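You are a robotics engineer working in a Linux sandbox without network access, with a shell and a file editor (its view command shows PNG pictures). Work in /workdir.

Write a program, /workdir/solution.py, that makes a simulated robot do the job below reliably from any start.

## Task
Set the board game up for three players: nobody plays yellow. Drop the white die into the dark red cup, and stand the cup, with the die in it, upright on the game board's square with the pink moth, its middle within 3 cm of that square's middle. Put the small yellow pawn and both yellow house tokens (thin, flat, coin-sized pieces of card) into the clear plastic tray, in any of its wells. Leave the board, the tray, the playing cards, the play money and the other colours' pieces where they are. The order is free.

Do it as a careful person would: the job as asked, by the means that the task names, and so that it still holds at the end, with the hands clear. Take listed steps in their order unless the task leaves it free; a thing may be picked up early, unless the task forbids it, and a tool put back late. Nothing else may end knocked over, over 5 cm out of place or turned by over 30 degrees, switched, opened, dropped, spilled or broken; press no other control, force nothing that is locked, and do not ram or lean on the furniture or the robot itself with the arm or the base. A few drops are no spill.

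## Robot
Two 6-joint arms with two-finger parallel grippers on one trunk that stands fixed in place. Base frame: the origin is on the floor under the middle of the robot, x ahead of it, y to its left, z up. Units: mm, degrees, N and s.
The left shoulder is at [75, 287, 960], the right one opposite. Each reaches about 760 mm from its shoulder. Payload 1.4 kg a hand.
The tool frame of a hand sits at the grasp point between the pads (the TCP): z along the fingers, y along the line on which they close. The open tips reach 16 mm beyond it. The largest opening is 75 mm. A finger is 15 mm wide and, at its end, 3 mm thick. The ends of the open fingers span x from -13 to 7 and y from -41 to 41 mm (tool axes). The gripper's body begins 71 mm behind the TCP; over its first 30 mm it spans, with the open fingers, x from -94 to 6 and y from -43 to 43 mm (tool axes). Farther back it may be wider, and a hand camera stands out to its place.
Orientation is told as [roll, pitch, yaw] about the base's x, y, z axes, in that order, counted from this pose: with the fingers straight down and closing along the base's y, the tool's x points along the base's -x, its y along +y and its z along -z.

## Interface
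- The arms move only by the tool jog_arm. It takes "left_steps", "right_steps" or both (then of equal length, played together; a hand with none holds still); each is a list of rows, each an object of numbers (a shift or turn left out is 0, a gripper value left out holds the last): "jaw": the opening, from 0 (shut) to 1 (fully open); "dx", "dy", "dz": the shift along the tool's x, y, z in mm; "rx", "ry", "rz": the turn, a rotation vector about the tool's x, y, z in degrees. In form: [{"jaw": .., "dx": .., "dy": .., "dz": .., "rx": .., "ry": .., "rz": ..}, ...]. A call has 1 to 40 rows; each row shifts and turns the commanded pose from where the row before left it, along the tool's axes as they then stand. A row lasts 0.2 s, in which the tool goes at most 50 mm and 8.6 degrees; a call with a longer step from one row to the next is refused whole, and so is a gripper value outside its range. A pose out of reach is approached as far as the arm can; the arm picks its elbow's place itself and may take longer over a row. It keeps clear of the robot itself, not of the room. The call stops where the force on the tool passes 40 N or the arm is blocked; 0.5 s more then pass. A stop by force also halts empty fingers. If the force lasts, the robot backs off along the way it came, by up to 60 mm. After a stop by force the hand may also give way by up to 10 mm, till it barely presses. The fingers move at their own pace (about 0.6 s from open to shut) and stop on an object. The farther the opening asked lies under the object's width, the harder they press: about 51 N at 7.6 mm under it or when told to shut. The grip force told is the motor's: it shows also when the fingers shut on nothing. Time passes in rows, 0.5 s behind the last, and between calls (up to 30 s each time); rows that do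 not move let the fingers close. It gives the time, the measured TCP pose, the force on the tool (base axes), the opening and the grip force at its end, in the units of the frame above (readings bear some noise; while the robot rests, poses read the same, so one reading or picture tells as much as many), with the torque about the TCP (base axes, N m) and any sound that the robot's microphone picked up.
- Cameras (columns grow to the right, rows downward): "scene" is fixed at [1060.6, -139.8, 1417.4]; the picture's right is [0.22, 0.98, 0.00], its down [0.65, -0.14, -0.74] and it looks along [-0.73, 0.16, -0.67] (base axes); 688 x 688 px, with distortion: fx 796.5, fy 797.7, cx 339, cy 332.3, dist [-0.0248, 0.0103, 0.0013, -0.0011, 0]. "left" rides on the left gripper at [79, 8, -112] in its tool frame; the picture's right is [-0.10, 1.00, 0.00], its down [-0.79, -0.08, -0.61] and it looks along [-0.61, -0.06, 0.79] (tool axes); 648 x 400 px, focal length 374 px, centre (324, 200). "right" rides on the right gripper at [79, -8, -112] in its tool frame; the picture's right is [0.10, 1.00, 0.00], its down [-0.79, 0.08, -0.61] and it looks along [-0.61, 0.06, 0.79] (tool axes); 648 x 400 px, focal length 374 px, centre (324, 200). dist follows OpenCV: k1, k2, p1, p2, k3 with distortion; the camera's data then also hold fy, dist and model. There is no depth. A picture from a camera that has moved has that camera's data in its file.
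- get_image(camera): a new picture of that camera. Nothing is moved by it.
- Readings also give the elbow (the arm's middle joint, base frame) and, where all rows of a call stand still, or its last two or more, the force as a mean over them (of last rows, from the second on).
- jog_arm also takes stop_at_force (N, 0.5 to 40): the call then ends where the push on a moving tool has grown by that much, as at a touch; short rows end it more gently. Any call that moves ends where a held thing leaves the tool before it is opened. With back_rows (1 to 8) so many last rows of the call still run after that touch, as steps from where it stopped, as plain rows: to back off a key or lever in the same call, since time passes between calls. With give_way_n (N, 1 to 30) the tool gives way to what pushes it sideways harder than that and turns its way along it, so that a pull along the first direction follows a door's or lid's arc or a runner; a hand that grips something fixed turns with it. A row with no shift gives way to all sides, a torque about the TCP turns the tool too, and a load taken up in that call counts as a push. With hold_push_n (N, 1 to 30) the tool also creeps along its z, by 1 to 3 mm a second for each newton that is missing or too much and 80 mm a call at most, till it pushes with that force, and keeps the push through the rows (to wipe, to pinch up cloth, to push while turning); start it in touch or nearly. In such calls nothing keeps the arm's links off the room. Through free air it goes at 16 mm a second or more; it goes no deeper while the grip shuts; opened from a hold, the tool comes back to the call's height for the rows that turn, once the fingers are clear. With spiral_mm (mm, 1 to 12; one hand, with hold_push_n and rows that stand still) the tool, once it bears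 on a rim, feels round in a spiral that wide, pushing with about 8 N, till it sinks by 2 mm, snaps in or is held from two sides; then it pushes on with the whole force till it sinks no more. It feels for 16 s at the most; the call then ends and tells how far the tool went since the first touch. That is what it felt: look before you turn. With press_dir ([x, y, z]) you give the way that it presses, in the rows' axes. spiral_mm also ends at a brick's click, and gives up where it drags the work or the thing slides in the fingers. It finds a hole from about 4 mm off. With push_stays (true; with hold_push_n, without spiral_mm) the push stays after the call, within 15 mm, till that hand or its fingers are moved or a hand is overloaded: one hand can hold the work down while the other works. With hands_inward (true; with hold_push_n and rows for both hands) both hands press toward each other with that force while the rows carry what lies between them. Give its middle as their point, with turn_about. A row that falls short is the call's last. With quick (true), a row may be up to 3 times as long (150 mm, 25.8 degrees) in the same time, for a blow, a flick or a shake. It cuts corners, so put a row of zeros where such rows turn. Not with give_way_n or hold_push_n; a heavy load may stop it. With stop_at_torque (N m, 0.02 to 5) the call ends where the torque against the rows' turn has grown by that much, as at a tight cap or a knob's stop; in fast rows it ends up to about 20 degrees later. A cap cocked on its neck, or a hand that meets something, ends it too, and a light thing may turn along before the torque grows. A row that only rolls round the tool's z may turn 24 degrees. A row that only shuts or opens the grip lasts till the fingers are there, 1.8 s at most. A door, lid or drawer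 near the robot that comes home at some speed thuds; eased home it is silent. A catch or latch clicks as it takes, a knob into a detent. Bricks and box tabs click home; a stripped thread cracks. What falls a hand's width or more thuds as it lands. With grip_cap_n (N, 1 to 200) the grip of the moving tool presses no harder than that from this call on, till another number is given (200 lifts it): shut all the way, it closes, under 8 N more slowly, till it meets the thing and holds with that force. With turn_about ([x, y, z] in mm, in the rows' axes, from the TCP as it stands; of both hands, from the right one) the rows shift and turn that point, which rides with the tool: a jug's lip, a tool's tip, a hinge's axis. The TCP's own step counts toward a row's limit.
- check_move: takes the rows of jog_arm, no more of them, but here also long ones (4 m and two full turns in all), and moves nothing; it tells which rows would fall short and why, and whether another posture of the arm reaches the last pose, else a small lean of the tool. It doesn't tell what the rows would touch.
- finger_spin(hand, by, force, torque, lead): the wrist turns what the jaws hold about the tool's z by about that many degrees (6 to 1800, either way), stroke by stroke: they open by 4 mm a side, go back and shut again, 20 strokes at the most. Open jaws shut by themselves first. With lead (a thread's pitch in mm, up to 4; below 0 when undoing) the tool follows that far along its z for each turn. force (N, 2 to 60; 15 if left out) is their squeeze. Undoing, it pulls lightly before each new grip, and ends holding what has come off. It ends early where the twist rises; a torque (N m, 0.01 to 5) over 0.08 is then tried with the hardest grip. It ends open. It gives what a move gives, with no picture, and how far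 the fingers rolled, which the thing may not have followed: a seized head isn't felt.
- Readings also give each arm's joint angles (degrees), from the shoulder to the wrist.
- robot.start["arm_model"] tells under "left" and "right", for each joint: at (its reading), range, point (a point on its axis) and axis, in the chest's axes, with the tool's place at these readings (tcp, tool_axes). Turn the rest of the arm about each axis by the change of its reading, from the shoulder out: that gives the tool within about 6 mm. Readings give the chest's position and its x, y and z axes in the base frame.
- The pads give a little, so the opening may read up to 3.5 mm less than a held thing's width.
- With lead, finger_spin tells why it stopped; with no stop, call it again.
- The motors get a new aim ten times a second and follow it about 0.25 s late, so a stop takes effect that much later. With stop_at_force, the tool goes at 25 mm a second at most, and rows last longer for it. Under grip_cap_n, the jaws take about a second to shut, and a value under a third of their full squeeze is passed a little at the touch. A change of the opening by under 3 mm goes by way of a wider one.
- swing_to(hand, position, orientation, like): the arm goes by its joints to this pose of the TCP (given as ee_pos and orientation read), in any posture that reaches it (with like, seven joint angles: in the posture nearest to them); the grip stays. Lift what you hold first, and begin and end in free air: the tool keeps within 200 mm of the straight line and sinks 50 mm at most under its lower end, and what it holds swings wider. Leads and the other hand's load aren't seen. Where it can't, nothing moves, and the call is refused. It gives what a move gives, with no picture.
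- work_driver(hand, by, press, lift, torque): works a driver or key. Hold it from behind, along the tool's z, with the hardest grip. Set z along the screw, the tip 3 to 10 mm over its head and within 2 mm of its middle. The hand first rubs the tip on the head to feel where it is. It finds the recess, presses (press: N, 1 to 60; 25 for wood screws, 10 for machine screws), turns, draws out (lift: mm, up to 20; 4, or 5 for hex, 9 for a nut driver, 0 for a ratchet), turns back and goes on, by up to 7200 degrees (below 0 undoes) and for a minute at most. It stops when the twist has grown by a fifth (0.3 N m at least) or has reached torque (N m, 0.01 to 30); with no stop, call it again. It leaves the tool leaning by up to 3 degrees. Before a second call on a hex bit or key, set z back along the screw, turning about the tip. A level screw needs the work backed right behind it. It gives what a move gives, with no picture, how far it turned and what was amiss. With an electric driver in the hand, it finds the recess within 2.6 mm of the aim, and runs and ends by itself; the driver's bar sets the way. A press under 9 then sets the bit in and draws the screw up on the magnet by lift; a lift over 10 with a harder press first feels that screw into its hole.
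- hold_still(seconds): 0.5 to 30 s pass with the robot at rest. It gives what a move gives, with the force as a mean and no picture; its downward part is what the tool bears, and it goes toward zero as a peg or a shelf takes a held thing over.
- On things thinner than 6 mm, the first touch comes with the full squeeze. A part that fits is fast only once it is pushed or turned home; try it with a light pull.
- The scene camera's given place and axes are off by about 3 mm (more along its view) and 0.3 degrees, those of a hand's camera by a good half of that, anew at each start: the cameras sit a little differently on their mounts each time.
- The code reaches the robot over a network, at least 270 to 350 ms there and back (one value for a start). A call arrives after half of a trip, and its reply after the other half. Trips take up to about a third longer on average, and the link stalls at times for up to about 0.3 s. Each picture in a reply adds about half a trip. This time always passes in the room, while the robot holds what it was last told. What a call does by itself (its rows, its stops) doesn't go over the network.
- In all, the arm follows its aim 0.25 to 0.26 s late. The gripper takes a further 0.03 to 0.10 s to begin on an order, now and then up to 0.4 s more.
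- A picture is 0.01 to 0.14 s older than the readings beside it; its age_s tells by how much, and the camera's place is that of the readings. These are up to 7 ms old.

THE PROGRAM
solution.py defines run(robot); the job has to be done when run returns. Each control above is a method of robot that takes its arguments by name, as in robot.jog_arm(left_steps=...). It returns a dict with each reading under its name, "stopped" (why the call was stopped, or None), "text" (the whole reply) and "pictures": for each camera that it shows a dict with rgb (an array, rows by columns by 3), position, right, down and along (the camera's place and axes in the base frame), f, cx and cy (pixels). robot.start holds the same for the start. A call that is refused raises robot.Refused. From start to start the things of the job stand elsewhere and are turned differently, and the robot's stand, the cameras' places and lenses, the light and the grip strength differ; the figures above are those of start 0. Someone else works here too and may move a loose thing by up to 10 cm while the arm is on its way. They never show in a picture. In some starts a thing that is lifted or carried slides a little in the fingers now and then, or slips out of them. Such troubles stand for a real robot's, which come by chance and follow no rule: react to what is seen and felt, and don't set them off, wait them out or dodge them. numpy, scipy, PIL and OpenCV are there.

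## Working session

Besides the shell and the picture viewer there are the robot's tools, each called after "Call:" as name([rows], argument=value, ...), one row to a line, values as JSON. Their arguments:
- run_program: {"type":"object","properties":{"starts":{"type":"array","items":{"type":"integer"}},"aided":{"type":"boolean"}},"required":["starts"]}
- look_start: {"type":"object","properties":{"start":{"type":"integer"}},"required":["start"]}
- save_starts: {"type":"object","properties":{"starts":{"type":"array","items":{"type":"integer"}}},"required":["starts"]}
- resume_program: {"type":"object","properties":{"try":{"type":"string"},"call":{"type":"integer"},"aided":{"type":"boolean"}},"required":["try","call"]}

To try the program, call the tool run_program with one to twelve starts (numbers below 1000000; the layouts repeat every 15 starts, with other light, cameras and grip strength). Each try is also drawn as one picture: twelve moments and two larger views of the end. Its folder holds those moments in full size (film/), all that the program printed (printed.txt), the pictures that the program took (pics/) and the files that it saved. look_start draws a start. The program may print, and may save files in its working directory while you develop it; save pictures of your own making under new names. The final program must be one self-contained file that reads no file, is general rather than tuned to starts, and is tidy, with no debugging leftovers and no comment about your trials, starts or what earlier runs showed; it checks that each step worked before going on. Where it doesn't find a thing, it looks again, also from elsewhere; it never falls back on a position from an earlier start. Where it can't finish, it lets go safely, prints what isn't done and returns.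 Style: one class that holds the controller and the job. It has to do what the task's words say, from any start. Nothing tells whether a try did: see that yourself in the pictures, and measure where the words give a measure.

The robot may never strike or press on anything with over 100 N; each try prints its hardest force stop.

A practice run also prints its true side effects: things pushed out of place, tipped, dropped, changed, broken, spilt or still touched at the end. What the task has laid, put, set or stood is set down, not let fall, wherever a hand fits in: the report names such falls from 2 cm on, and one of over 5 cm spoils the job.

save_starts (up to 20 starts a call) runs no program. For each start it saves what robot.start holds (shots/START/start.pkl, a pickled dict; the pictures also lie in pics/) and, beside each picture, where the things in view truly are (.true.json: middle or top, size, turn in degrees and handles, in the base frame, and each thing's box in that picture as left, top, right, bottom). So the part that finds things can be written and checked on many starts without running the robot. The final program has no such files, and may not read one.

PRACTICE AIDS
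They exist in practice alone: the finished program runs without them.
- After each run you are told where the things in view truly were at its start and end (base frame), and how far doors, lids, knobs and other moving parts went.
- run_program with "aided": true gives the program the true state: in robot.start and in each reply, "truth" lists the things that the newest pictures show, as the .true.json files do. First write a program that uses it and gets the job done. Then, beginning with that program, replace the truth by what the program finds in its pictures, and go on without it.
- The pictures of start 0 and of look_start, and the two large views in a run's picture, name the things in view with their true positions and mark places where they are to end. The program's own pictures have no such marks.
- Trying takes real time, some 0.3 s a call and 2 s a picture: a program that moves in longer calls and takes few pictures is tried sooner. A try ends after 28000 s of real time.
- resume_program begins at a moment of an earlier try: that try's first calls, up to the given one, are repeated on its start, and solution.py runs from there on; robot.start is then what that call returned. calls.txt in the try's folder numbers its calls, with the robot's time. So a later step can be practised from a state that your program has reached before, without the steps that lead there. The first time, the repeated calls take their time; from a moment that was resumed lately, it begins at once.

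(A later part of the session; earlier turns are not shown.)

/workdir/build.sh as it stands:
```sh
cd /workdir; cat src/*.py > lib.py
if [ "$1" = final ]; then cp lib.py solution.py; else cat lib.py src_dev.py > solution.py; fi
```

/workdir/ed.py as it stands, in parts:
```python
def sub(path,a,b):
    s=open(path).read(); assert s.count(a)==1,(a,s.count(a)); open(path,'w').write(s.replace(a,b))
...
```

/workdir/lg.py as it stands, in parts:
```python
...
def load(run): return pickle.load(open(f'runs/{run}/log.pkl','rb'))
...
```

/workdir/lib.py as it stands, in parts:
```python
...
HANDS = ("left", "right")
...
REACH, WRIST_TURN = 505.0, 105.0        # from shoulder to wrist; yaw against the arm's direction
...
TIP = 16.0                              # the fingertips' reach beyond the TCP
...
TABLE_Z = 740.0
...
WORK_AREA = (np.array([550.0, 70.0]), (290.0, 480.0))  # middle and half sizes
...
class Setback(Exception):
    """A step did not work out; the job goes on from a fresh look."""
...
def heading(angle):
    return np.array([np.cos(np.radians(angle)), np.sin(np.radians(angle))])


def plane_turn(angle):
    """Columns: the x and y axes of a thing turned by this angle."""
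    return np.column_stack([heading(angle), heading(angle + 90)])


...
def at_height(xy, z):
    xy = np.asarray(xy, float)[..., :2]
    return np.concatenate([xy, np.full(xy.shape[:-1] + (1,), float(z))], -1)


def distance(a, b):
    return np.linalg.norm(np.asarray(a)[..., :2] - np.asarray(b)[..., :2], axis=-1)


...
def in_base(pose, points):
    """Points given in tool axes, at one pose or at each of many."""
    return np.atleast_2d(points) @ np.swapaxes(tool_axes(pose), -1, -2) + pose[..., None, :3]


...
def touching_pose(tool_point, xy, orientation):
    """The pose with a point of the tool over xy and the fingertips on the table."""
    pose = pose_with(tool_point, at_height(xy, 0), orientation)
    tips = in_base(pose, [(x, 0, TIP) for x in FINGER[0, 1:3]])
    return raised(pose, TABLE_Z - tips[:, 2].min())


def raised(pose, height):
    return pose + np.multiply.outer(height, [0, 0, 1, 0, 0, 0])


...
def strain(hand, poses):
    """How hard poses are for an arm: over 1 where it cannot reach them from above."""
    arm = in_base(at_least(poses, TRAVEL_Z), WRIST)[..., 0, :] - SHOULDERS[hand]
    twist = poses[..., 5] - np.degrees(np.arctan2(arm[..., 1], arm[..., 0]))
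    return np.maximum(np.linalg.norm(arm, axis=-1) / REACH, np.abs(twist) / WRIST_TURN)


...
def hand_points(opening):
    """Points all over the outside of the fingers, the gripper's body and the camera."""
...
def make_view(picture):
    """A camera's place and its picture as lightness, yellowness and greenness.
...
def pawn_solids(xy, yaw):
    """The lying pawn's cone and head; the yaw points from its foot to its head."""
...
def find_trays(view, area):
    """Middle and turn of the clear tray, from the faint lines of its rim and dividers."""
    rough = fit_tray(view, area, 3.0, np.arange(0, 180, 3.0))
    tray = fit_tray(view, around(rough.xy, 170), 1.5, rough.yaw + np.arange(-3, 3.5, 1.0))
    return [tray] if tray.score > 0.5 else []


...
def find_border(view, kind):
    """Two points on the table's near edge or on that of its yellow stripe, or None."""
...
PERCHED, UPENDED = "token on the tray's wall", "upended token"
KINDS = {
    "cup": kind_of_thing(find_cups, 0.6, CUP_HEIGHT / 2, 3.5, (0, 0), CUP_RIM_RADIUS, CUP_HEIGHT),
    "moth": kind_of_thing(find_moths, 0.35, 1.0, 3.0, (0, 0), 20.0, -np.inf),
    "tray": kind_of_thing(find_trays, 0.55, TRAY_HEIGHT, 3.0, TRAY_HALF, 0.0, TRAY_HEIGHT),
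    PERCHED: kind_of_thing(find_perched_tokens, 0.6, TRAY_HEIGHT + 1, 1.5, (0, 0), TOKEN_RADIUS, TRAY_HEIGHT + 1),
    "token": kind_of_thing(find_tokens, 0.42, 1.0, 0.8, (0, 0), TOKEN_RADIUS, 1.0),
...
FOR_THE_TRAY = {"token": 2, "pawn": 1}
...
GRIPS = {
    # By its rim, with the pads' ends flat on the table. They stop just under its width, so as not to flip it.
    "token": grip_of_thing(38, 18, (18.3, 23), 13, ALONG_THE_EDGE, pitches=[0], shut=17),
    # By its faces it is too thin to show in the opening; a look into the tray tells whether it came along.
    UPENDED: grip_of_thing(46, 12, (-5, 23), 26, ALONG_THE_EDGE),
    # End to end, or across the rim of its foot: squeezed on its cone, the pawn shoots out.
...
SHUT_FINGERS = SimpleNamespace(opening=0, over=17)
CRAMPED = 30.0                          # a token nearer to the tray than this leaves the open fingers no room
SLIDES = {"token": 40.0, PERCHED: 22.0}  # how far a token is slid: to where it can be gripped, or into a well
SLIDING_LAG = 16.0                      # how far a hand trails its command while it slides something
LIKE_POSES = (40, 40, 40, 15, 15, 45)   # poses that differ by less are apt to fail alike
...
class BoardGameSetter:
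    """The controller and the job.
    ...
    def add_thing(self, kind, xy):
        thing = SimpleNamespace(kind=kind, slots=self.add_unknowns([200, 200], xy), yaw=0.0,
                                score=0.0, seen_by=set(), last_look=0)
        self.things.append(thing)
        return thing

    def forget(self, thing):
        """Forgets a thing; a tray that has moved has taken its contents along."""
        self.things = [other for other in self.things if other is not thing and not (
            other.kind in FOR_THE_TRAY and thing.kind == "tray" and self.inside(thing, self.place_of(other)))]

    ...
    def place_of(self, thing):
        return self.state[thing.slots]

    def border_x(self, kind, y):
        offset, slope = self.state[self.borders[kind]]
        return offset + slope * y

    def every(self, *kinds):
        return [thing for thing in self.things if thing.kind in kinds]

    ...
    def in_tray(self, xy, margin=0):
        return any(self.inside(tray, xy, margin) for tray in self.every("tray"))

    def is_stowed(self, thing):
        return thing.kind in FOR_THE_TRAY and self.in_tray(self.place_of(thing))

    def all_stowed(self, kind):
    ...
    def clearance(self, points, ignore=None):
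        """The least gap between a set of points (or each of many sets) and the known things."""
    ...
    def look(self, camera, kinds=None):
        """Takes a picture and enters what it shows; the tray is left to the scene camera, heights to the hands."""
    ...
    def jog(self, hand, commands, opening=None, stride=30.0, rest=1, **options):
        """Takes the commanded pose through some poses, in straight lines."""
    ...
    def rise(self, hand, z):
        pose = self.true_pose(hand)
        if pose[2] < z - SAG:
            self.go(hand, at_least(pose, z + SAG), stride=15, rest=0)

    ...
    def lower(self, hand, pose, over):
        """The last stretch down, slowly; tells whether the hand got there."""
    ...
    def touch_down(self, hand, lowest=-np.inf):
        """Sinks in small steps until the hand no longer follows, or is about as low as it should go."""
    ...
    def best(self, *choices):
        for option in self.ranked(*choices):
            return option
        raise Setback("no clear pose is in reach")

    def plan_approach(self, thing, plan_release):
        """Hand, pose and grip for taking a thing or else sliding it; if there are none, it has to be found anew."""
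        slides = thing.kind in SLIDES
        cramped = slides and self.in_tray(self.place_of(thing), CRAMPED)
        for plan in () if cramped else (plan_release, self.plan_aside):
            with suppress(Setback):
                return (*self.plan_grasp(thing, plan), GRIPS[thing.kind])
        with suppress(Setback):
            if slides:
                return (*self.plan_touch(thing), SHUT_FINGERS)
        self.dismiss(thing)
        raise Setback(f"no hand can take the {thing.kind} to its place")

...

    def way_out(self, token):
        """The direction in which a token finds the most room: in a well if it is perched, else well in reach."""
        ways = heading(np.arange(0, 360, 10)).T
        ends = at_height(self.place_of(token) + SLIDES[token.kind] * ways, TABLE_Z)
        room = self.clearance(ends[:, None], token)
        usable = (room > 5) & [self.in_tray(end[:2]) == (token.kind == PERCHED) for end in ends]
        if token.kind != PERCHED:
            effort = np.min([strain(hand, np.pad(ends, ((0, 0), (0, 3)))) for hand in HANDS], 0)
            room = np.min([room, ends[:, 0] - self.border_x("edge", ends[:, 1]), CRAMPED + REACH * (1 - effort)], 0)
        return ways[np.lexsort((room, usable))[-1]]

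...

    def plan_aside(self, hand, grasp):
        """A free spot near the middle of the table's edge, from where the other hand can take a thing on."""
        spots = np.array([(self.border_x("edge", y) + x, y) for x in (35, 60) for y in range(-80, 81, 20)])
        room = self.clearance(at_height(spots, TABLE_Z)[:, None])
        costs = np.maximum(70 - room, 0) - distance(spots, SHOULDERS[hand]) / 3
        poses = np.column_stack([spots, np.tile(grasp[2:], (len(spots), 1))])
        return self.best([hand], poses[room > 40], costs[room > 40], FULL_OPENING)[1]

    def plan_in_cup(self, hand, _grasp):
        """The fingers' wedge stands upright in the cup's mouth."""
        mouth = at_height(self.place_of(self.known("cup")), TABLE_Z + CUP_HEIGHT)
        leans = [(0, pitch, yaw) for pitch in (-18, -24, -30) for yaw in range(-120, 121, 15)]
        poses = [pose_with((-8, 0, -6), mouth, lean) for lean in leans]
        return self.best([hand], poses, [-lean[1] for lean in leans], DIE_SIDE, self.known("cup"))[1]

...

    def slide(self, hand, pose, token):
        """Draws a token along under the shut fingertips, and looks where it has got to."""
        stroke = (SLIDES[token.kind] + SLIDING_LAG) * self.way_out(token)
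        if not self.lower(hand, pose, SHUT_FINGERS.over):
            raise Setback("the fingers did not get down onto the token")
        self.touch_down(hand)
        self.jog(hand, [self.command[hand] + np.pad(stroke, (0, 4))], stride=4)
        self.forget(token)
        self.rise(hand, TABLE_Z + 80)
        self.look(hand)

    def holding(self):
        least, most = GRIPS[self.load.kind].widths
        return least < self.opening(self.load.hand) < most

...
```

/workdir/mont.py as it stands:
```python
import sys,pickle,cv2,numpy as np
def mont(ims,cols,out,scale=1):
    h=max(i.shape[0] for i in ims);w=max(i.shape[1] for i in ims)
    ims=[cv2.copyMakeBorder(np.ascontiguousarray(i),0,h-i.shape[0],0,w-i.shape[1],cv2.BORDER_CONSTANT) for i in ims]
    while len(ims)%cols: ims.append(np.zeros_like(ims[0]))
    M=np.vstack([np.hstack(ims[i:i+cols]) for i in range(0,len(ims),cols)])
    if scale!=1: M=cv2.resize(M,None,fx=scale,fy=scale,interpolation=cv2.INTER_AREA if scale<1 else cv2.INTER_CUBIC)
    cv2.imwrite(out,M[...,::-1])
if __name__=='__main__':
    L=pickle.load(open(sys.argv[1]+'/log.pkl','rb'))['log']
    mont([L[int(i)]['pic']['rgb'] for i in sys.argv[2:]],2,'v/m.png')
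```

```bash
cd /workdir && cat src_dev.py; cat ed.py; ls; cat chk.py
```

```text
# ======== dev hooks
import pickle, time
np.set_printoptions(precision=1,suppress=True,linewidth=220)
_NAMES=dict(token='yellow house token',pawn='yellow pawn',die='die',cup='dice cup',moth='pink moth square',tray='clear game tray')
class Dbg(BoardGameSetter):
    n=0; log=[]; truth={}; ev=[]
    def add_unknowns(s,spreads,values=0.0):
        r=BoardGameSetter.add_unknowns(s,spreads,values); s.ev.append(('add',r,np.array(spreads,float),s.state[r].copy())); return r
    def unsettle(s,t,sp):
        BoardGameSetter.unsettle(s,t,sp); s.ev.append(('uns',t.slots,sp))
    def absorb(s,rows,miss,noise):
        s.ev.append(('abs',rows.copy(),miss+rows@s.state,noise,miss.copy(),s.surprise(rows,miss,noise))); BoardGameSetter.absorb(s,rows,miss,noise)
    def slide(s,h,p,t):
        print('== slide',t.kind,s.place_of(t),s.way_out(t)); BoardGameSetter.slide(s,h,p,t)
    def shoot(s,camera):
        g=s.robot.get_image(camera=camera); s.n+=1
        s.tr=g.get('truth')
        class R:
            def get_image(_,camera): return g
        real=s.robot; s.robot=R()
        try: shot=BoardGameSetter.shoot(s,camera)
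        finally: s.robot=real
        v=s.corrected(shot)
        s.ev.append(('look',camera,s.n)+(() if camera=='scene' else (s.read_pose(camera),np.array(s.reading[camera+'_joint angles']),s.command[camera].copy())))
        s.log.append(dict(cam=camera,pic=g['pictures'][camera],place=v.place,axes=v.axes,clear=v.clear.copy(),truth=s.tr,things=[(t.kind,s.place_of(t)) for t in s.things]))
        print(f'[{s.n} {camera} t={s.reading["clock"]}]', '' if camera=='scene' else s.true_pose(camera).round(0))
        return shot
    def look(s,camera,kinds=None):
        t0=time.process_time(); BoardGameSetter.look(s,camera,kinds); out=[]
        for t in s.things:
            if t.last_look==s.looks:
                e=''
                T=[q for q in (s.tr['things'] if isinstance(s.tr,dict) else s.tr or []) if q['name']==_NAMES.get(t.kind,'yellow house token')]
                if T:
                    q=min(T,key=lambda q:distance(q.get('centre',q.get('top')),s.place_of(t))); e=f" e{s.place_of(t)-q.get('centre',q.get('top'))[:2]}"
                out.append(f"{t.kind}{s.place_of(t).round(0)}{'' if t.kind in('token','cup','moth') else round(t.yaw)} s{t.score:.2f}{e}")
        print('    ',' | '.join(out),'  unseen:',[t.kind for t in s.things if t.last_look!=s.looks],f'{time.process_time()-t0:.1f}s')
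    def touch_down(s,hand,*a):
        z=s.true_pose(hand); BoardGameSetter.touch_down(s,hand,*a); print('  touch',(s.true_pose(hand)-z),'lag',round(s.lag(hand),1))
    def lower(s,hand,pose,over):
        r=BoardGameSetter.lower(s,hand,pose,over); print('  lower',hand,pose,'miss',s.true_pose(hand)-pose,'lag',s.read_pose(hand)-s.command[hand],r); return r
    def grip(s,hand,opening,**o):
        w=s.opening(hand); a=s.true_pose(hand); BoardGameSetter.grip(s,hand,opening,**o); print('  grip',hand,w,'->',s.opening(hand),'slide',(s.true_pose(hand)-a)[:2]@plane_turn(a[5]))
    def carry(s,pose,lift):
        h=s.load.hand; w=s.opening(h); BoardGameSetter.carry(s,pose,lift); print('  carried',s.load.kind,s.true_pose(h),'w',w,s.opening(h))
    def seat_tips(s,h):
        a=s.true_pose(h); T=[]
        def jog(*A,**K):
            BoardGameSetter.jog(s,*A,**K); T.append(round(float(tool_axes(s.read_pose(h))[:,0]@s.reading[h+'_wrist_torque']),2))
        s.jog=jog
        try: BoardGameSetter.seat_tips(s,h)
        finally: del s.jog
        s.seated=s.true_pose(h); print('  seat',T,'roll',s.seated[3].round(1),'pitch',round(a[4]),'yaw',round(a[5]),'F',s.reading[h+'_wrist_force'])
    def close_in(s,kind,plan):
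        print('== pick',kind); return BoardGameSetter.close_in(s,kind,plan)
    def peek_into_cup(s):
        r=BoardGameSetter.peek_into_cup(s); print('  peek',r); return r
def run(robot):
    import contextlib
    real=robot
    class Spy:
        def __getattr__(_,k): return getattr(real,k)
        def jog_arm(_,**k):
            r=real.jog_arm(**k)
            if r['stopped']: print('STOP',r['stopped'][:150])
            return r
    s=Dbg(Spy()); out=open('dev.txt','w')
    try:
        with contextlib.redirect_stdout(out): s.set_up()
    finally:
        out.close(); pickle.dump(s.log,open('log.pkl','wb')); pickle.dump((s.ev,s.error_slots,real.start['arm_model']),open('ev.pkl','wb'))
        print(''.join(l for l in open('dev.txt') if l.startswith(('Setback','Not done','The game','STOP'))))
def sub(path,a,b):
    s=open(path).read(); assert s.count(a)==1,(a,s.count(a)); open(path,'w').write(s.replace(a,b))
H,V,K,C='src/10_head.py','src/20_vision.py','src/30_kinds.py','src/40_ctrl.py'
__pycache__
a.txt
a1.py
a10.py
a11.py
a12.py
a13.py
a14.py
a2.py
a3.pkl
a3.py
a4.py
a5.py
a6.py
a7.py
a7b.py
a8.py
a9.pkl
a9.py
b.txt
bench.py
build.sh
cam.py
chk.py
data.py
dev.py
e4.py
ed.py
exp1.py
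exp10.py
exp11.py
exp12.py
exp13.py
exp14.py
exp15.py
exp2.py
exp3.py
exp4.py
exp5.py
exp6.py
exp7.py
exp8.py
exp9.py
faults.json
lg.py
lib.py
lib_old.py
mont.py
old
pics
pk.py
pk2.py
pk3.py
pk4.py
pk5.py
pv.py
rp.py
runs
shots
sm.py
solution.py
src
src_dev.py
start0
t1.py
t10.py
t11.py
t12.py
t13.py
t14.py
t15.pkl
t15.py
t154.py
t155.py
t156.py
t157.py
t158.py
t159.py
t16.py
t160.py
t161.py
t162.py
t17.py
t18.pkl
t18.py
t19.py
t2.py
t20.pkl
t20.py
t21.py
t3.py
t4.py
t5.py
t6.py
t7.py
t8.py
t9.pkl
t9.py
t9b.py
t9c.py
tr.py
v
vw.py
import sys,glob,json,cv2,numpy as np
from lib import *
from mont import mont
ims=[]
def tag(im,t):
    im=(255*(im/255.)**.5).astype(np.uint8).copy(); cv2.putText(im,t,(3,20),0,.7,(255,255,0),2); return im
for d in sorted(glob.glob(f'runs/{sys.argv[1]}_*')):
    opts=[]
    for j in sorted(glob.glob(d+'/pics/*.json')):
        if 'scene' in j or 'true' in j: continue
        m=json.load(open(j)); im=cv2.imread(j[:-4]+'png')[...,::-1]; m['rgb']=im; v=make_view(m)
        if m['position'][2]<930 or m['along'][2]>-0.78: continue
        c=find_cups(v,around(np.array(m['position']),160))
        if c: opts.append((distance(c[0].xy,m['position']),im,project(v,at_height(c[0].xy,790)).astype(int)))
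    if not opts: print('no peek',d); continue
    _,im,u=min(opts,key=lambda o:o[0]); u=np.clip(u,0,[647,399])
    ims.append(tag(np.pad(im,((105,105),(105,105),(0,0)))[u[1]:u[1]+210,u[0]:u[0]+210],d.split('start')[1]))
for a in sys.argv[2:]:
    f,x,y,z=a.split(','); m=json.load(open(f+'.json')); im=cv2.imread(f+'.png')[...,::-1]; m['rgb']=im
    u=project(make_view(m),np.array([x,y,z],float)).astype(int); r=35 if 'scene' in f else 105
    ims.append(tag(cv2.resize(np.pad(im,((r,r),(r,r),(0,0)))[u[1]:u[1]+2*r,u[0]:u[0]+2*r],(210,210),interpolation=cv2.INTER_CUBIC),f[-14:]))
mont(ims,6,'v/m.png',1)
```

```bash
cd /workdir && python - <<'E'
import cv2,numpy as np
from mont import mont
d='runs/056_start187/pics/'
ims=[]
for n in ['070_left','073_left','092_left','099_left','119_left','150_left','157_left','160_left','168_left']:
    im=cv2.imread(d+n+'.png')[...,::-1]; im=(255*(im/255.)**.7).astype(np.uint8).copy(); cv2.putText(im,n,(3,20),0,.7,(255,255,0),2); ims.append(im)
mont(ims,3,'v/m.png',1)
ims=[]
for n in ['000','003','037','055','067','097','124','143','155','165','166','238']:
    im=cv2.imread(d+n+'_scene.png')[...,::-1][320:520,220:620]; im=(255*(im/255.)**.7).astype(np.uint8).copy(); cv2.putText(im,n,(3,20),0,.7,(255,255,0),2); ims.append(im)
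mont(ims,3,'v/m2.png',1)
E
```

```text
(no output)
```

View /workdir/v/m.png

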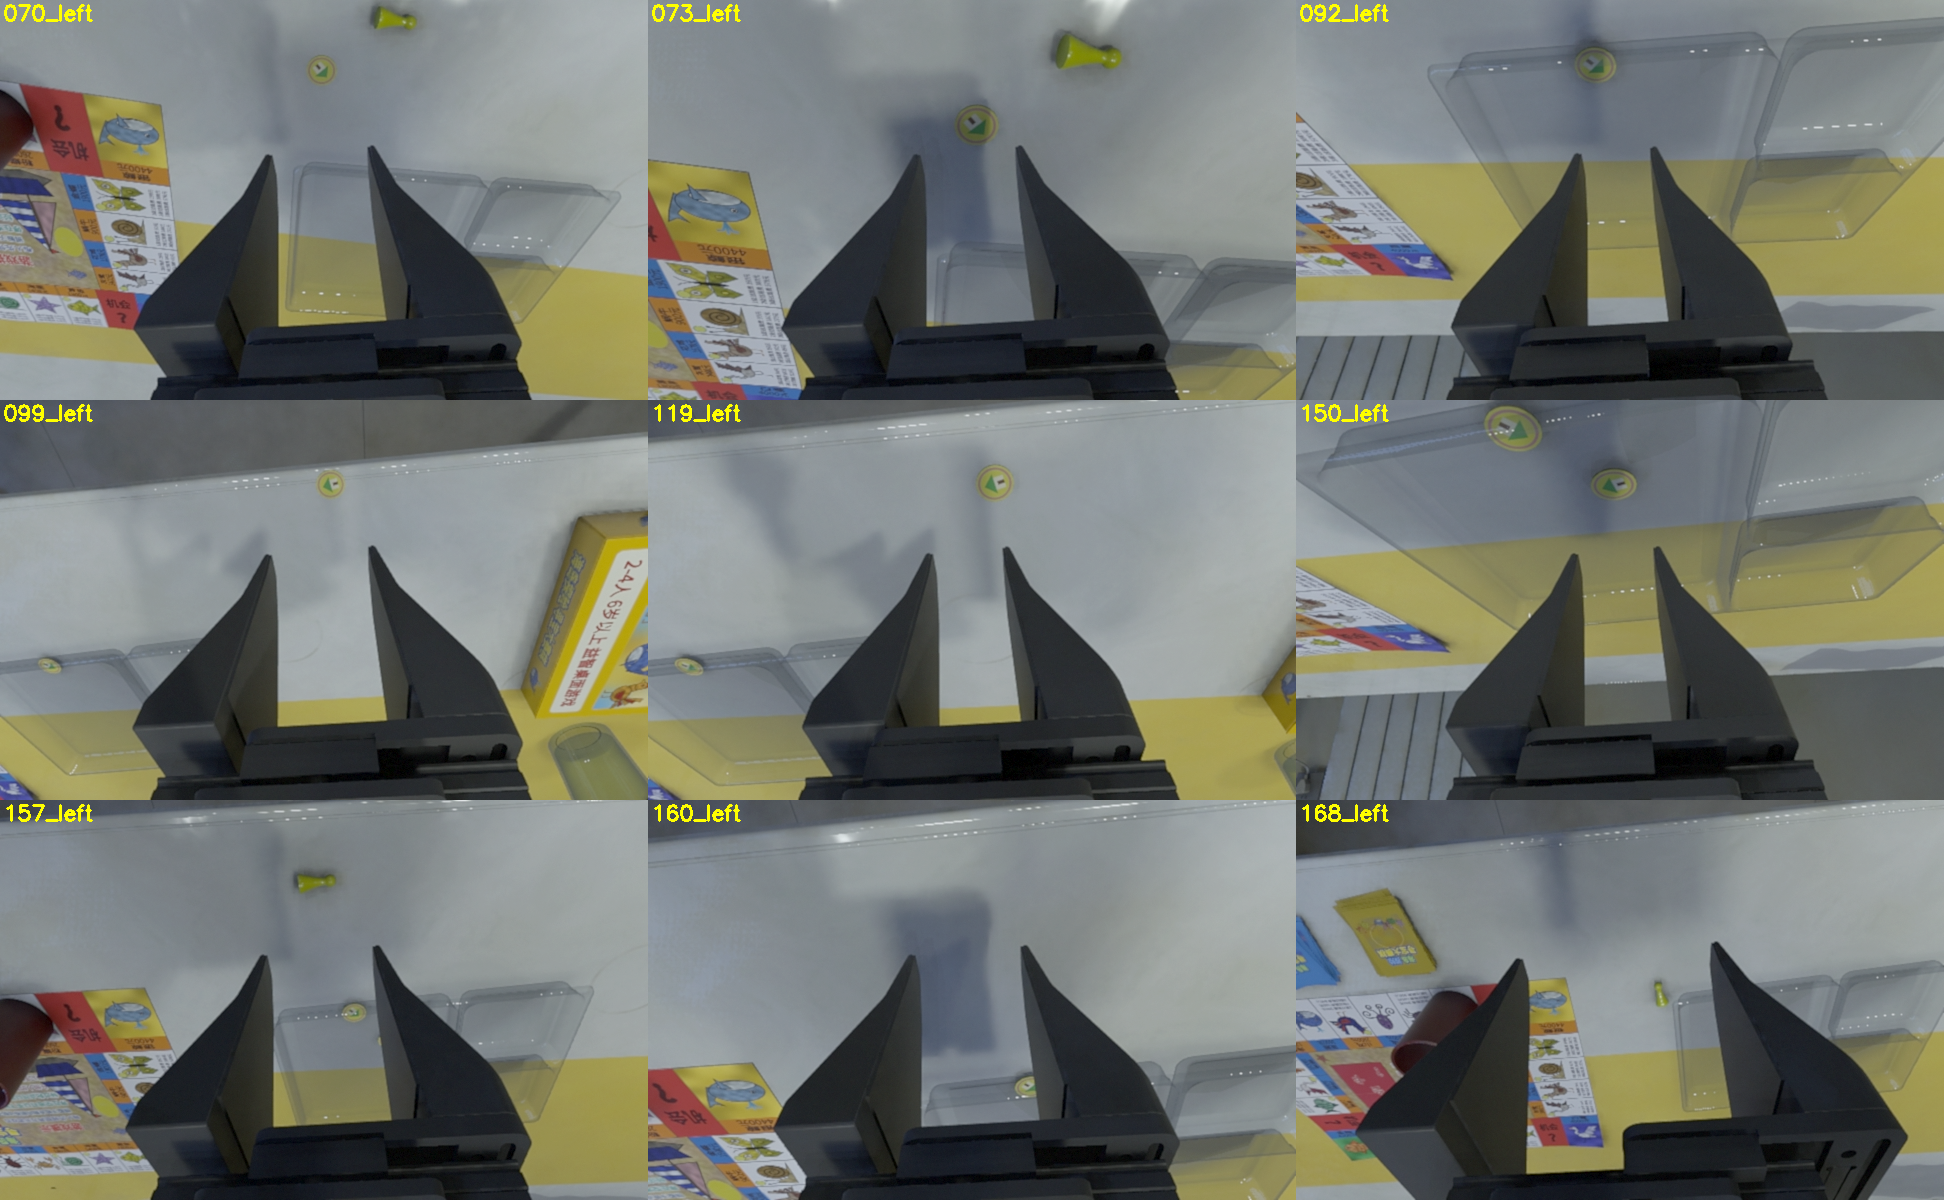

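View /workdir/v/m2.png

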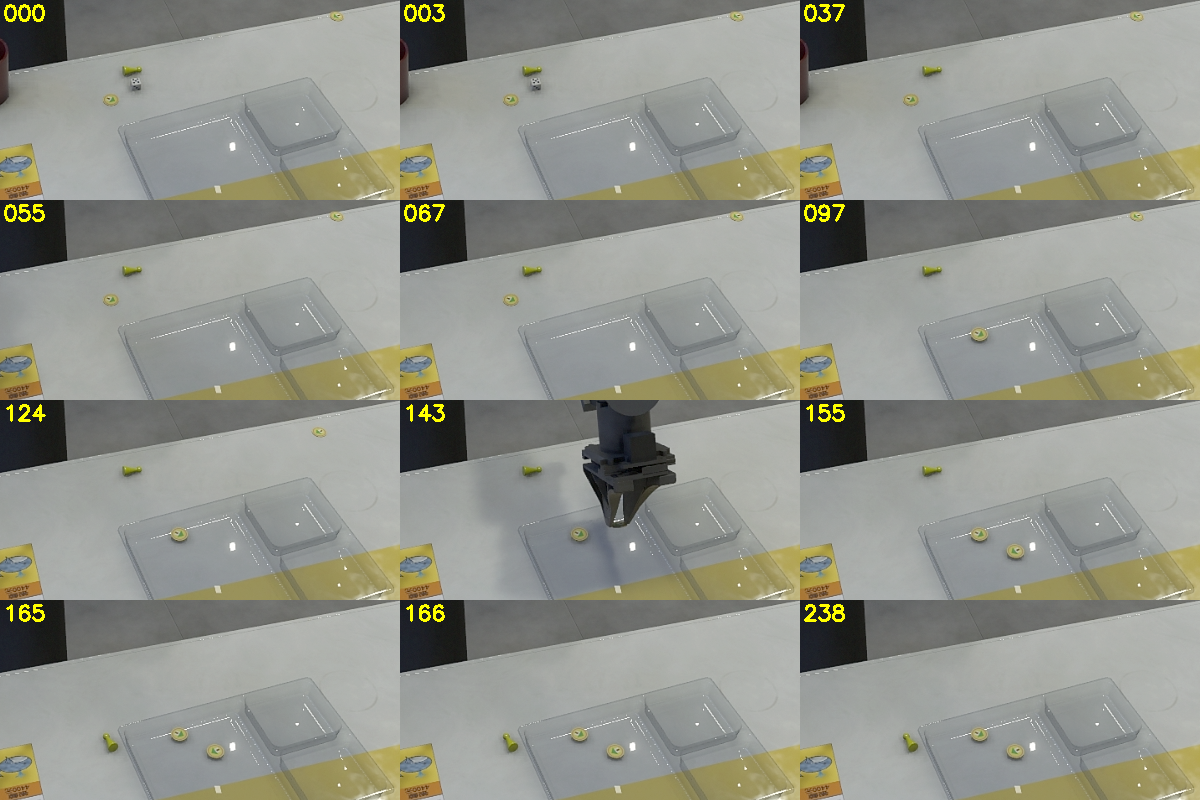

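```bash
cd /workdir && cp solution.py old/solution_056.py && cp -r src old/src_056 && ls shots | tr '\n' ' ' && ls shots/0 shots/0/pics && python - <<'E'
import json
d=json.load(open('shots/0/pics/'+[f for f in __import__('os').listdir('shots/0/pics') if 'scene' in f and 'true' in f][0]))
T=d['things'] if isinstance(d,dict) else d
for t in T[:8]: print(t)
E
cat bench.py | head -60; nproc; cat exp15.py | head -60
```

```text
0 1 10 11 12 13 14 2 25 3 30 31 32 33 34 35 36 37 38 39 4 40 41 42 43 44 45 46 47 48 49 5 50 51 52 53 54 55 56 57 58 59 6 60 61 62 63 64 65 66 67 68 7 8 9 shots/0:
pics
start.pkl

shots/0/pics:
000_left.json
000_left.png
000_left.true.json
000_right.json
000_right.png
000_right.true.json
000_scene.json
000_scene.png
000_scene.true.json
{'name': 'die', 'centre': [458.0, -23.0, 746.0], 'size': [13.0, 13.0, 13.0], 'yaw': -150.0, 'tilt': 0, 'foot_top_z': [740.0, 753.0], 'box': [317, 405, 332, 423]}
{'name': 'dice cup', 'centre': [424.0, -136.0, 778.0], 'size': [64.0, 62.0, 75.0], 'yaw': 129.0, 'tilt': 0, 'foot_top_z': [740.0, 815.0], 'box': [186, 345, 245, 429]}
{'name': 'pink moth square', 'top': [545.0, -219.0, 741.0], 'size': [40.0, 60.0], 'yaw': -90.0}
{'name': 'yellow pawn', 'centre': [425.0, 53.0, 745.0], 'size': [13.0, 13.0, 26.0], 'yaw': -90.0, 'tilt': 96, 'foot_top_z': [737.0, 753.0], 'box': [369, 380, 392, 391]}
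{'name': 'clear game tray', 'centre': [594.0, 152.0, 753.0], 'size': [186.0, 262.0, 26.0], 'yaw': 90.0, 'tilt': 0, 'foot_top_z': [740.0, 766.0], 'box': [394, 371, 661, 605]}
{'name': 'yellow house token', 'centre': [427.0, 121.0, 740.0], 'size': [21.0, 21.0, 1.0], 'yaw': -105.0, 'tilt': 0, 'foot_top_z': [740.0, 741.0], 'box': [428, 374, 445, 386]}
{'name': 'yellow house token', 'centre': [408.0, 164.0, 740.0], 'size': [21.0, 21.0, 1.0], 'yaw': 20.0, 'tilt': 0, 'foot_top_z': [740.0, 741.0], 'box': [457, 358, 473, 371]}
{'name': 'yellow-backed golden moth card', 'centre': [450.0, -247.0, 744.0], 'corners': [[487.0, -270.0, 744.0], [484.0, -220.0, 744.0], [414.0, -223.0, 744.0], [417.0, -273.0, 744.0]], 'top_z': 744.0, 'box': [99, 415, 148, 446]}
import numpy as np
def tok(r):
    T=r.get('truth'); T=T['things'] if isinstance(T,dict) else T or []
    return [(t['centre'],t.get('tilt')) for t in T if t['name']=='yellow house token' and t['centre'][1]>200]
def run(robot):
    def J(rows,**k):
        r=robot.jog_arm(left_steps=rows,**k); print(r['left_width'],r['left_grasp_force'],r['left_ee_pos'],r['left_orientation'],r['left_wrist_force'],r['left_wrist_torque'],tok(r)); return r
    BODY
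    print(tok(robot.get_image(camera='left')))
2

def run(robot):
    np.set_printoptions(precision=1,suppress=True,linewidth=200)
    r=robot.hold_still(seconds=0.5)
    s=BoardGameSetter.__new__(BoardGameSetter); s.robot=robot; s.reading=r; h='right'
    s.command={'right':np.array([394.25,-93.59,851.55,3.23,-20.63,0.4])}
    err=np.array([395,-95,856,0,-19,0.])-s.read_pose('right')
    s.true_pose=lambda h: s.read_pose(h)+err
    def cup():
        g=robot.get_image(camera='right'); T=g['truth']; T=T['things'] if isinstance(T,dict) else T
        t=[t for t in T if t['name']=='dice cup'][0]; return np.array(t['centre']),t['tilt']
    for off in (-6,6,-9,9,-12,12,-15,15,-18,18):
        c,t=cup()
        if t>10: break
        pose=np.array([c[0]-4.5,c[1]+off,798.9,0,-18,0.])
        s.steer(h,raised(pose,52)+[-BACK,0,0,0,0,0],15)
        ok=s.lower(h,pose+[-BACK,0,0,0,0,0],36); c1,t1=cup(); m1=(s.true_pose(h)-pose)[:3]
        s.steer(h,pose,5); c2,t2=cup(); m2=(s.true_pose(h)-pose)[:3]
        s.grip(h,0,grip_cap_n=20); w=s.opening(h); c3,t3=cup()
        s.grip(h,75); s.steer(h,raised(s.true_pose(h),60),8); c4,t4=cup()
        print(off,ok,m1,m2,'cup',c1-c,t1,c2-c,t2,'w',w,c3-c,t3,c4-c,t4)
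BACK=62
```

```bash
cd /workdir && cat > mc.py <<'E'
import json,pickle,sys,time,numpy as np
from lib import *
N={'yellow house token':'token','yellow pawn':'pawn','die':'die','dice cup':'cup','pink moth square':'moth','clear game tray':'tray'}
_c={}
def world(st,stage):
    if st not in _c:
        d=json.load(open(f'shots/{st}/pics/000_scene.true.json')); _c[st]=pickle.load(open(f'shots/{st}/start.pkl','rb')),d['things'] if isinstance(d,dict) else d
    S,T=_c[st]
    s=BoardGameSetter(SimpleNamespace(start=S))
    for t in T:
        if t['name'] in N:
            th=s.add_thing(N[t['name']],t.get('centre',t.get('top'))[:2]); th.yaw=t['yaw']+180*(th.kind=='pawn')
            if th.kind in('token','cup','moth'): th.yaw=0.
    m=s.place_of(s.every('moth')[0]); s.state[s.borders['edge']]=m[0]-170,0; s.state[s.borders['stripe']]=m[0]+90,0
    if stage!='die':
        s.state[s.every('cup')[0].slots]=m; s.things=[t for t in s.things if t.kind not in(('die','token') if stage=='pawn' else('die',))]
    return s
def outline(kind,xy,yaw):
    if kind=='pawn': P=np.vstack(pawn_solids(xy,yaw))
    elif kind=='die': P=at_height(xy+np.array([(x,y) for x in(-6.5,0,6.5) for y in(-6.5,0,6.5)])@plane_turn(yaw).T,745)
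    else: P=at_height(xy+10.5*heading(np.arange(0,360,30)).T,740)
    return at_height(P,700)
if __name__=='__main__':
    kind=sys.argv[1]; n=int(sys.argv[2]); rng=np.random.default_rng(0); R=[]
    for st in range(15):
        for i in range(n):
            s=world(st,kind); th=s.every(kind)[0]
            xy=s.place_of(th)+rng.uniform(30,130)*heading(rng.uniform(0,360)); yaw=rng.uniform(0,360)*(kind!='token')
            gap=s.clearance(outline(kind,xy,yaw),th)
            if xy[0]<s.border_x('edge',0)+12 or s.in_tray(xy,-4) or gap<-8: continue
            s.state[th.slots]=xy; th.yaw=yaw; t0=time.time()
            try:
                h,p,g=s.plan_approach(th,s.plan_in_cup if kind=='die' else s.plan_in_tray); r='grip' if g is GRIPS[kind] else 'other'
            except Setback: r='none'
            R.append((st,xy,yaw,float(gap),r,s.in_tray(xy,50),time.time()-t0))
    pickle.dump(R,open(f'mc_{kind}.pkl','wb'))
    print(kind,len(R),Counter(r[4] for r in R),'tmax',max(r[6] for r in R))
    for lo,hi in((-8,-4),(-4,0),(0,5),(5,10),(10,15),(15,25),(25,999)):
        print(lo,hi,dict(Counter((r[4],'tray' if r[5] else '-') for r in R if lo<=r[3]<hi)))
E
python - <<'E'
import sys; sys.argv=['x']
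from mc import *
s=BoardGameSetter(SimpleNamespace(start=pickle.load(open('shots/0/start.pkl','rb'))))
v=make_view(s.robot.start['pictures']['scene']); print(find_border(v,'edge'),find_border(v,'stripe'), find_trays(v,WORK_AREA))
E
export OMP_NUM_THREADS=1; (time python mc.py pawn 80 > a.txt 2>&1 &) ; time python mc.py die 80; sleep 20; cat a.txt
```

```text
[[ 383.70536524 -156.00458927]
 [ 386.56345197  324.39168605]] [[633.13256514 -17.62700428]
 [634.18658379 249.20147236]] [namespace(xy=array([600.22404985, 147.97359293]), yaw=np.float64(91.0), score=np.float32(0.8033001))]
die 706 Counter({'grip': 568, 'none': 138}) tmax 0.017674684524536133
-8 -4 {('grip', 'tray'): 7, ('grip', '-'): 17, ('none', '-'): 8}
-4 0 {('none', '-'): 11, ('grip', 'tray'): 4, ('grip', '-'): 8, ('none', 'tray'): 1}
0 5 {('grip', 'tray'): 9, ('none', 'tray'): 39, ('none', '-'): 21, ('grip', '-'): 14}
5 10 {('grip', 'tray'): 12, ('none', 'tray'): 17, ('none', '-'): 10, ('grip', '-'): 19}
10 15 {('grip', '-'): 35, ('grip', 'tray'): 16, ('none', '-'): 6, ('none', 'tray'): 8}
15 25 {('grip', '-'): 64, ('grip', 'tray'): 53, ('none', '-'): 6, ('none', 'tray'): 4}
25 999 {('grip', '-'): 232, ('none', '-'): 7, ('grip', 'tray'): 78}
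real	0m7.014s
user	0m6.731s
sys	0m0.056s
```

```bash
cd /workdir && sed -i 's/m\[0\]-170,0/m[0]-165,0/; s/m\[0\]+90,0/m[0]+85,0/' mc.py; export OMP_NUM_THREADS=1; time python mc.py token 50; cat a.txt; python - <<'E'
import pickle,numpy as np
for k in('die','pawn','token'):
    for r in pickle.load(open(f'mc_{k}.pkl','rb')):
        if r[4]=='none' and r[3]>10: print(k,r[0],r[1].round(),round(r[2]),round(r[3]),r[5])
E
```

```text
token 465 Counter({'grip': 359, 'other': 97, 'none': 9}) tmax 0.20977091789245605
-8 -4 {('grip', 'tray'): 3, ('grip', '-'): 10}
-4 0 {('grip', '-'): 5}
0 5 {('grip', 'tray'): 3, ('other', 'tray'): 46, ('none', 'tray'): 9, ('grip', '-'): 13}
5 10 {('other', 'tray'): 14, ('grip', 'tray'): 5, ('grip', '-'): 8}
10 15 {('other', 'tray'): 20, ('grip', '-'): 15, ('grip', 'tray'): 4}
15 25 {('grip', '-'): 23, ('grip', 'tray'): 19, ('other', 'tray'): 14}
25 999 {('grip', 'tray'): 43, ('grip', '-'): 208, ('other', '-'): 1, ('other', 'tray'): 2}
pawn 755 Counter({'grip': 674, 'none': 81}) tmax 0.17383241653442383
-8 -4 {}
-4 0 {}
0 5 {('grip', 'tray'): 35, ('none', 'tray'): 61}
5 10 {('none', 'tray'): 14, ('grip', 'tray'): 13}
10 15 {('grip', 'tray'): 28, ('none', 'tray'): 6}
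15 25 {('grip', 'tray'): 59}
25 999 {('grip', 'tray'): 111, ('grip', '-'): 428}
die 0 [574. -37.] 345 87 False
die 0 [556. -74.] 96 106 False
die 0 [570. -80.] 269 117 False
die 0 [550. -77.] 46 99 False
die 1 [487. -56.] 217 14 False
die 1 [519. -68.] 50 26 False
die 1 [489. -61.] 359 11 False
die 1 [543.  23.] 257 14 True
die 1 [489.  98.] 351 13 True
die 1 [524. -94.] 280 19 False
die 1 [502. -54.] 175 23 False
die 1 [513. -68.] 244 20 False
die 1 [550. -56.] 17 57 False
die 1 [489. -58.] 78 15 False
die 4 [569.  47.] 217 21 True
die 5 [423. -37.] 282 11 True
die 7 [512.  76.] 218 10 True
die 8 [390. -36.] 65 11 False
die 8 [481. -71.] 138 24 False
die 8 [393. -24.] 160 21 False
die 9 [445.  79.] 315 10 True
die 10 [427. -15.] 46 13 False
die 10 [490.  39.] 54 11 True
die 10 [489. -44.] 82 20 True
die 10 [483. -43.] 265 16 True
die 11 [345. -55.] 355 15 False
die 12 [ 459. -114.] 21 14 True
die 12 [ 547. -127.] 14 48 False
die 12 [545. -95.] 289 15 True
die 12 [ 460. -117.] 196 12 True
die 14 [403. -72.] 11 17 False
pawn 2 [413.  76.] 265 10 True
pawn 4 [574.  46.] 253 11 True
pawn 5 [446. 108.] 213 12 True
pawn 7 [503. 118.] 146 12 True
pawn 8 [481. 128.] 182 11 True
pawn 12 [457.  19.] 64 12 True
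real	0m51.686s
user	0m49.702s
sys	0m1.505s
```

```bash
cd /workdir && python - <<'E'
from ed import *
sub(K,'''SLIDES = {"token": 40.0, PERCHED: 22.0}  # how far a token is slid: to where it can be gripped, or into a well
''','''# How far a thing is slid: to where it can be gripped, or into a well.
SLIDES = {"token": 40.0, "pawn": 40.0, "die": 30.0, PERCHED: 22.0}
''')
sub(C,'''        slides = thing.kind in SLIDES
        cramped = slides and self.in_tray(self.place_of(thing), CRAMPED)
''','''        cramped = thing.kind in ("token", PERCHED) and self.in_tray(self.place_of(thing), CRAMPED)
''')
sub(C,'''            if slides:
''','''            if thing.kind in SLIDES:
''')
s=open(C).read()
a=s.index('    def way_out(self, token):'); b=s.index('    def plan_aside(')
s=s[:a]+'''    def way_out(self, thing):
        """The direction in which a thing finds the most room: in a well if it is perched, else well in reach.

        The pawn goes lengthwise only, since sideways it would roll out from under the fingers.
        """
        angles = thing.yaw + np.r_[-15:16:5, 165:196:5] if thing.kind == "pawn" else np.arange(0, 360, 10)
        ways = heading(angles).T
        ends = at_height(self.place_of(thing) + SLIDES[thing.kind] * ways, TABLE_Z)
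        room = self.clearance(ends[:, None], thing)
        usable = (room > 5) & [self.in_tray(end[:2]) == (thing.kind == PERCHED) for end in ends]
        if thing.kind != PERCHED:
            effort = np.min([strain(hand, np.pad(ends, ((0, 0), (0, 3)))) for hand in HANDS], 0)
            room = np.min([room, ends[:, 0] - self.border_x("edge", ends[:, 1]), CRAMPED + REACH * (1 - effort)], 0)
        return ways[np.lexsort((room, usable))[-1]]

    def plan_touch(self, thing):
        """Shut fingertips on top of a thing: on its middle if they fit there, else toward its free side."""
        kind, place, way = KINDS[thing.kind], self.place_of(thing), self.way_out(thing)
        poses, costs = [], []
        for roll, pitch, yaw in product((0, -12, 12), (0, -10, -20, -30), range(-120, 121, 10)):
            middle = raised(touching_pose((0, 0, TIP), place, (roll, pitch, yaw)), kind.top + 0.5)
            for off in np.arange(0, kind.half[0] + kind.radius, 3):
                poses.append(middle + np.pad(off * way, (0, 4)))
                costs.append(off ** 2 / 4 - pitch / 2 + 2 * abs(roll))
        poses, costs = np.array(poses), np.array(costs)
        ends = poses + np.pad(SLIDES[thing.kind] * way, (0, 4))
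        free = self.clearance(in_base(ends, hand_points(0)), thing) > 1
        return self.best(HANDS, poses[free], costs[free], 0, thing)

'''+s[b:]
a=s.index('    def slide(self'); b=s.index('    def holding(')
s=s[:a]+'''    def slide(self, hand, pose, thing):
        """Draws a thing along under the shut fingertips, and looks where it has got to."""
        stroke = (SLIDES[thing.kind] + SLIDING_LAG) * self.way_out(thing)
        if not self.lower(hand, pose, SHUT_FINGERS.over):
            raise Setback(f"the fingers did not get down onto the {thing.kind}")
        self.touch_down(hand)
        self.jog(hand, [self.command[hand] + np.pad(stroke, (0, 4))], stride=4)
        self.forget(thing)
        self.rise(hand, TABLE_Z + 80)
        self.look(hand)

'''+s[b:]
open(C,'w').write(s)
sub(C,'''        return thing.kind in FOR_THE_TRAY and self.in_tray(self.place_of(thing))
''','''        """Whether a piece lies in the tray, and not merely under its overhanging rim."""
        return thing.kind in FOR_THE_TRAY and self.in_tray(self.place_of(thing), -5)
''')
E
sh build.sh; export OMP_NUM_THREADS=1; (python mc.py pawn 80 > a.txt 2>&1 &) ; python mc.py die 80; python mc.py token 50; sleep 30; cat a.txt
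```

```text
die 675 Counter({'grip': 543, 'other': 129, 'none': 3}) tmax 0.2207810878753662
-8 -4 {('grip', 'tray'): 7, ('grip', '-'): 17, ('other', '-'): 8}
-4 0 {('other', '-'): 9, ('grip', 'tray'): 4, ('grip', '-'): 8, ('other', 'tray'): 1}
0 5 {('grip', 'tray'): 9, ('other', 'tray'): 36, ('none', 'tray'): 3, ('other', '-'): 19, ('grip', '-'): 14}
5 10 {('grip', 'tray'): 12, ('other', 'tray'): 17, ('other', '-'): 9, ('grip', '-'): 19}
10 15 {('grip', '-'): 35, ('grip', 'tray'): 16, ('other', '-'): 5, ('other', 'tray'): 8}
15 25 {('grip', 'tray'): 53, ('grip', '-'): 55, ('other', '-'): 6, ('other', 'tray'): 4}
25 999 {('grip', '-'): 216, ('other', '-'): 7, ('grip', 'tray'): 78}
token 465 Counter({'grip': 359, 'other': 103, 'none': 3}) tmax 0.23689818382263184
-8 -4 {('grip', 'tray'): 3, ('grip', '-'): 10}
-4 0 {('grip', '-'): 5}
0 5 {('grip', 'tray'): 3, ('other', 'tray'): 52, ('grip', '-'): 13, ('none', 'tray'): 3}
5 10 {('other', 'tray'): 14, ('grip', 'tray'): 5, ('grip', '-'): 8}
10 15 {('other', 'tray'): 20, ('grip', '-'): 15, ('grip', 'tray'): 4}
15 25 {('grip', '-'): 23, ('grip', 'tray'): 19, ('other', 'tray'): 14}
25 999 {('grip', 'tray'): 43, ('grip', '-'): 208, ('other', '-'): 1, ('other', 'tray'): 2}
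pawn 712 Counter({'grip': 631, 'other': 79, 'none': 2}) tmax 0.23328089714050293
-8 -4 {}
-4 0 {}
0 5 {('grip', 'tray'): 35, ('other', 'tray'): 59, ('none', 'tray'): 2}
5 10 {('other', 'tray'): 14, ('grip', 'tray'): 13}
10 15 {('grip', 'tray'): 28, ('other', 'tray'): 6}
15 25 {('grip', 'tray'): 59}
25 999 {('grip', 'tray'): 111, ('grip', '-'): 385}
```

```bash
cd /workdir && cat > mc2.py <<'E'
from mc import *
np.set_printoptions(precision=0,suppress=True,linewidth=200)
s=world(0,'die')
try: s.best(HANDS,np.zeros((0,6)),np.zeros(0),0,None)
except Exception as e: print('empty:',repr(e))
for st in range(15):
    s=world(st,'pawn')
    try: print(st,s.plan_in_cup('right',None),end=';')
    except Setback as e: print(st,e,end=';')
print()
for kind in('die','pawn'):
  G=[];O=[]
  for st,xy,yaw,gap,r,near,_ in pickle.load(open(f'mc_{kind}.pkl','rb')):
    if r!='other': continue
    s=world(st,kind); th=s.every(kind)[0]; s.state[th.slots]=xy; th.yaw=yaw
    h,p=s.plan_touch(th); w=s.way_out(th)
    O.append((int(p[3]),int(p[4]),round(float(distance(in_base(p,(0,0,TIP))[0],xy)))))
    n=0
    while n<4:
        s.state[th.slots]+=SLIDES[kind]*s.way_out(th); n+=1
        try:
            if s.plan_approach(th,s.plan_in_cup if kind=='die' else s.plan_in_tray)[2] is GRIPS[kind]: break
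        except Setback: n=9
    s.things=s.every('cup'); G.append((min(float(s.clearance(in_base(p+np.pad(d*w,(0,4)),hand_points(0)))) for d in(0,15,30,40)),n))
  print(kind,np.sort([g[0] for g in G])[:30],Counter(g[1] for g in G),[Counter(o[i] for o in O) for i in range(3)])
E
python mc2.py
```

```text
empty: Setback('no clear pose is in reach')
0 [ 539. -219.  807.    0.  -18.    0.];1 [ 539. -219.  807.    0.  -18.    0.];2 [ 489. -219.  807.    0.  -18.    0.];3 [ 489. -219.  807.    0.  -18.    0.];4 [ 590. -219.  806.    0.  -24.    0.];5 [ 489. -218.  807.    0.  -18.    0.];6 [ 539. -169.  807.    0.  -18.    0.];7 [ 539. -169.  807.    0.  -18.    0.];8 [ 539. -169.  807.    0.  -18.    0.];9 [ 489. -169.  807.    0.  -18.    0.];10 [ 539. -169.  807.    0.  -18.    0.];11 [ 489. -169.  807.    0.  -18.    0.];12 [ 539. -219.  807.    0.  -18.    0.];13 [ 489. -169.  807.    0.  -18.    0.];14 [ 489. -218.  807.    0.  -18.    0.];
die [-4. -4. -3. -3. -2. -1. -1. -0.  1.  1.  1.  1.  1.  1.  1.  2.  2.  2.  2.  2.  2.  2.  2.  2.  2.  2.  2.  2.  2.  3.] Counter({1: 114, 2: 10, 3: 5}) [Counter({0: 107, -12: 13, 12: 9}), Counter({0: 79, -30: 37, -20: 7, -10: 6}), Counter({3: 62, 0: 47, 6: 20})]
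pawn [ 13.  32.  54.  58.  74.  83.  84.  88. 104. 105. 107. 112. 115. 116. 117. 119. 127. 132. 133. 134. 135. 139. 139. 139. 141. 141. 143. 144. 144. 145.] Counter({1: 76, 2: 3}) [Counter({0: 79}), Counter({0: 47, -30: 18, -20: 8, -10: 6}), Counter({3: 44, 0: 18, 9: 10, 6: 6, 12: 1})]
```

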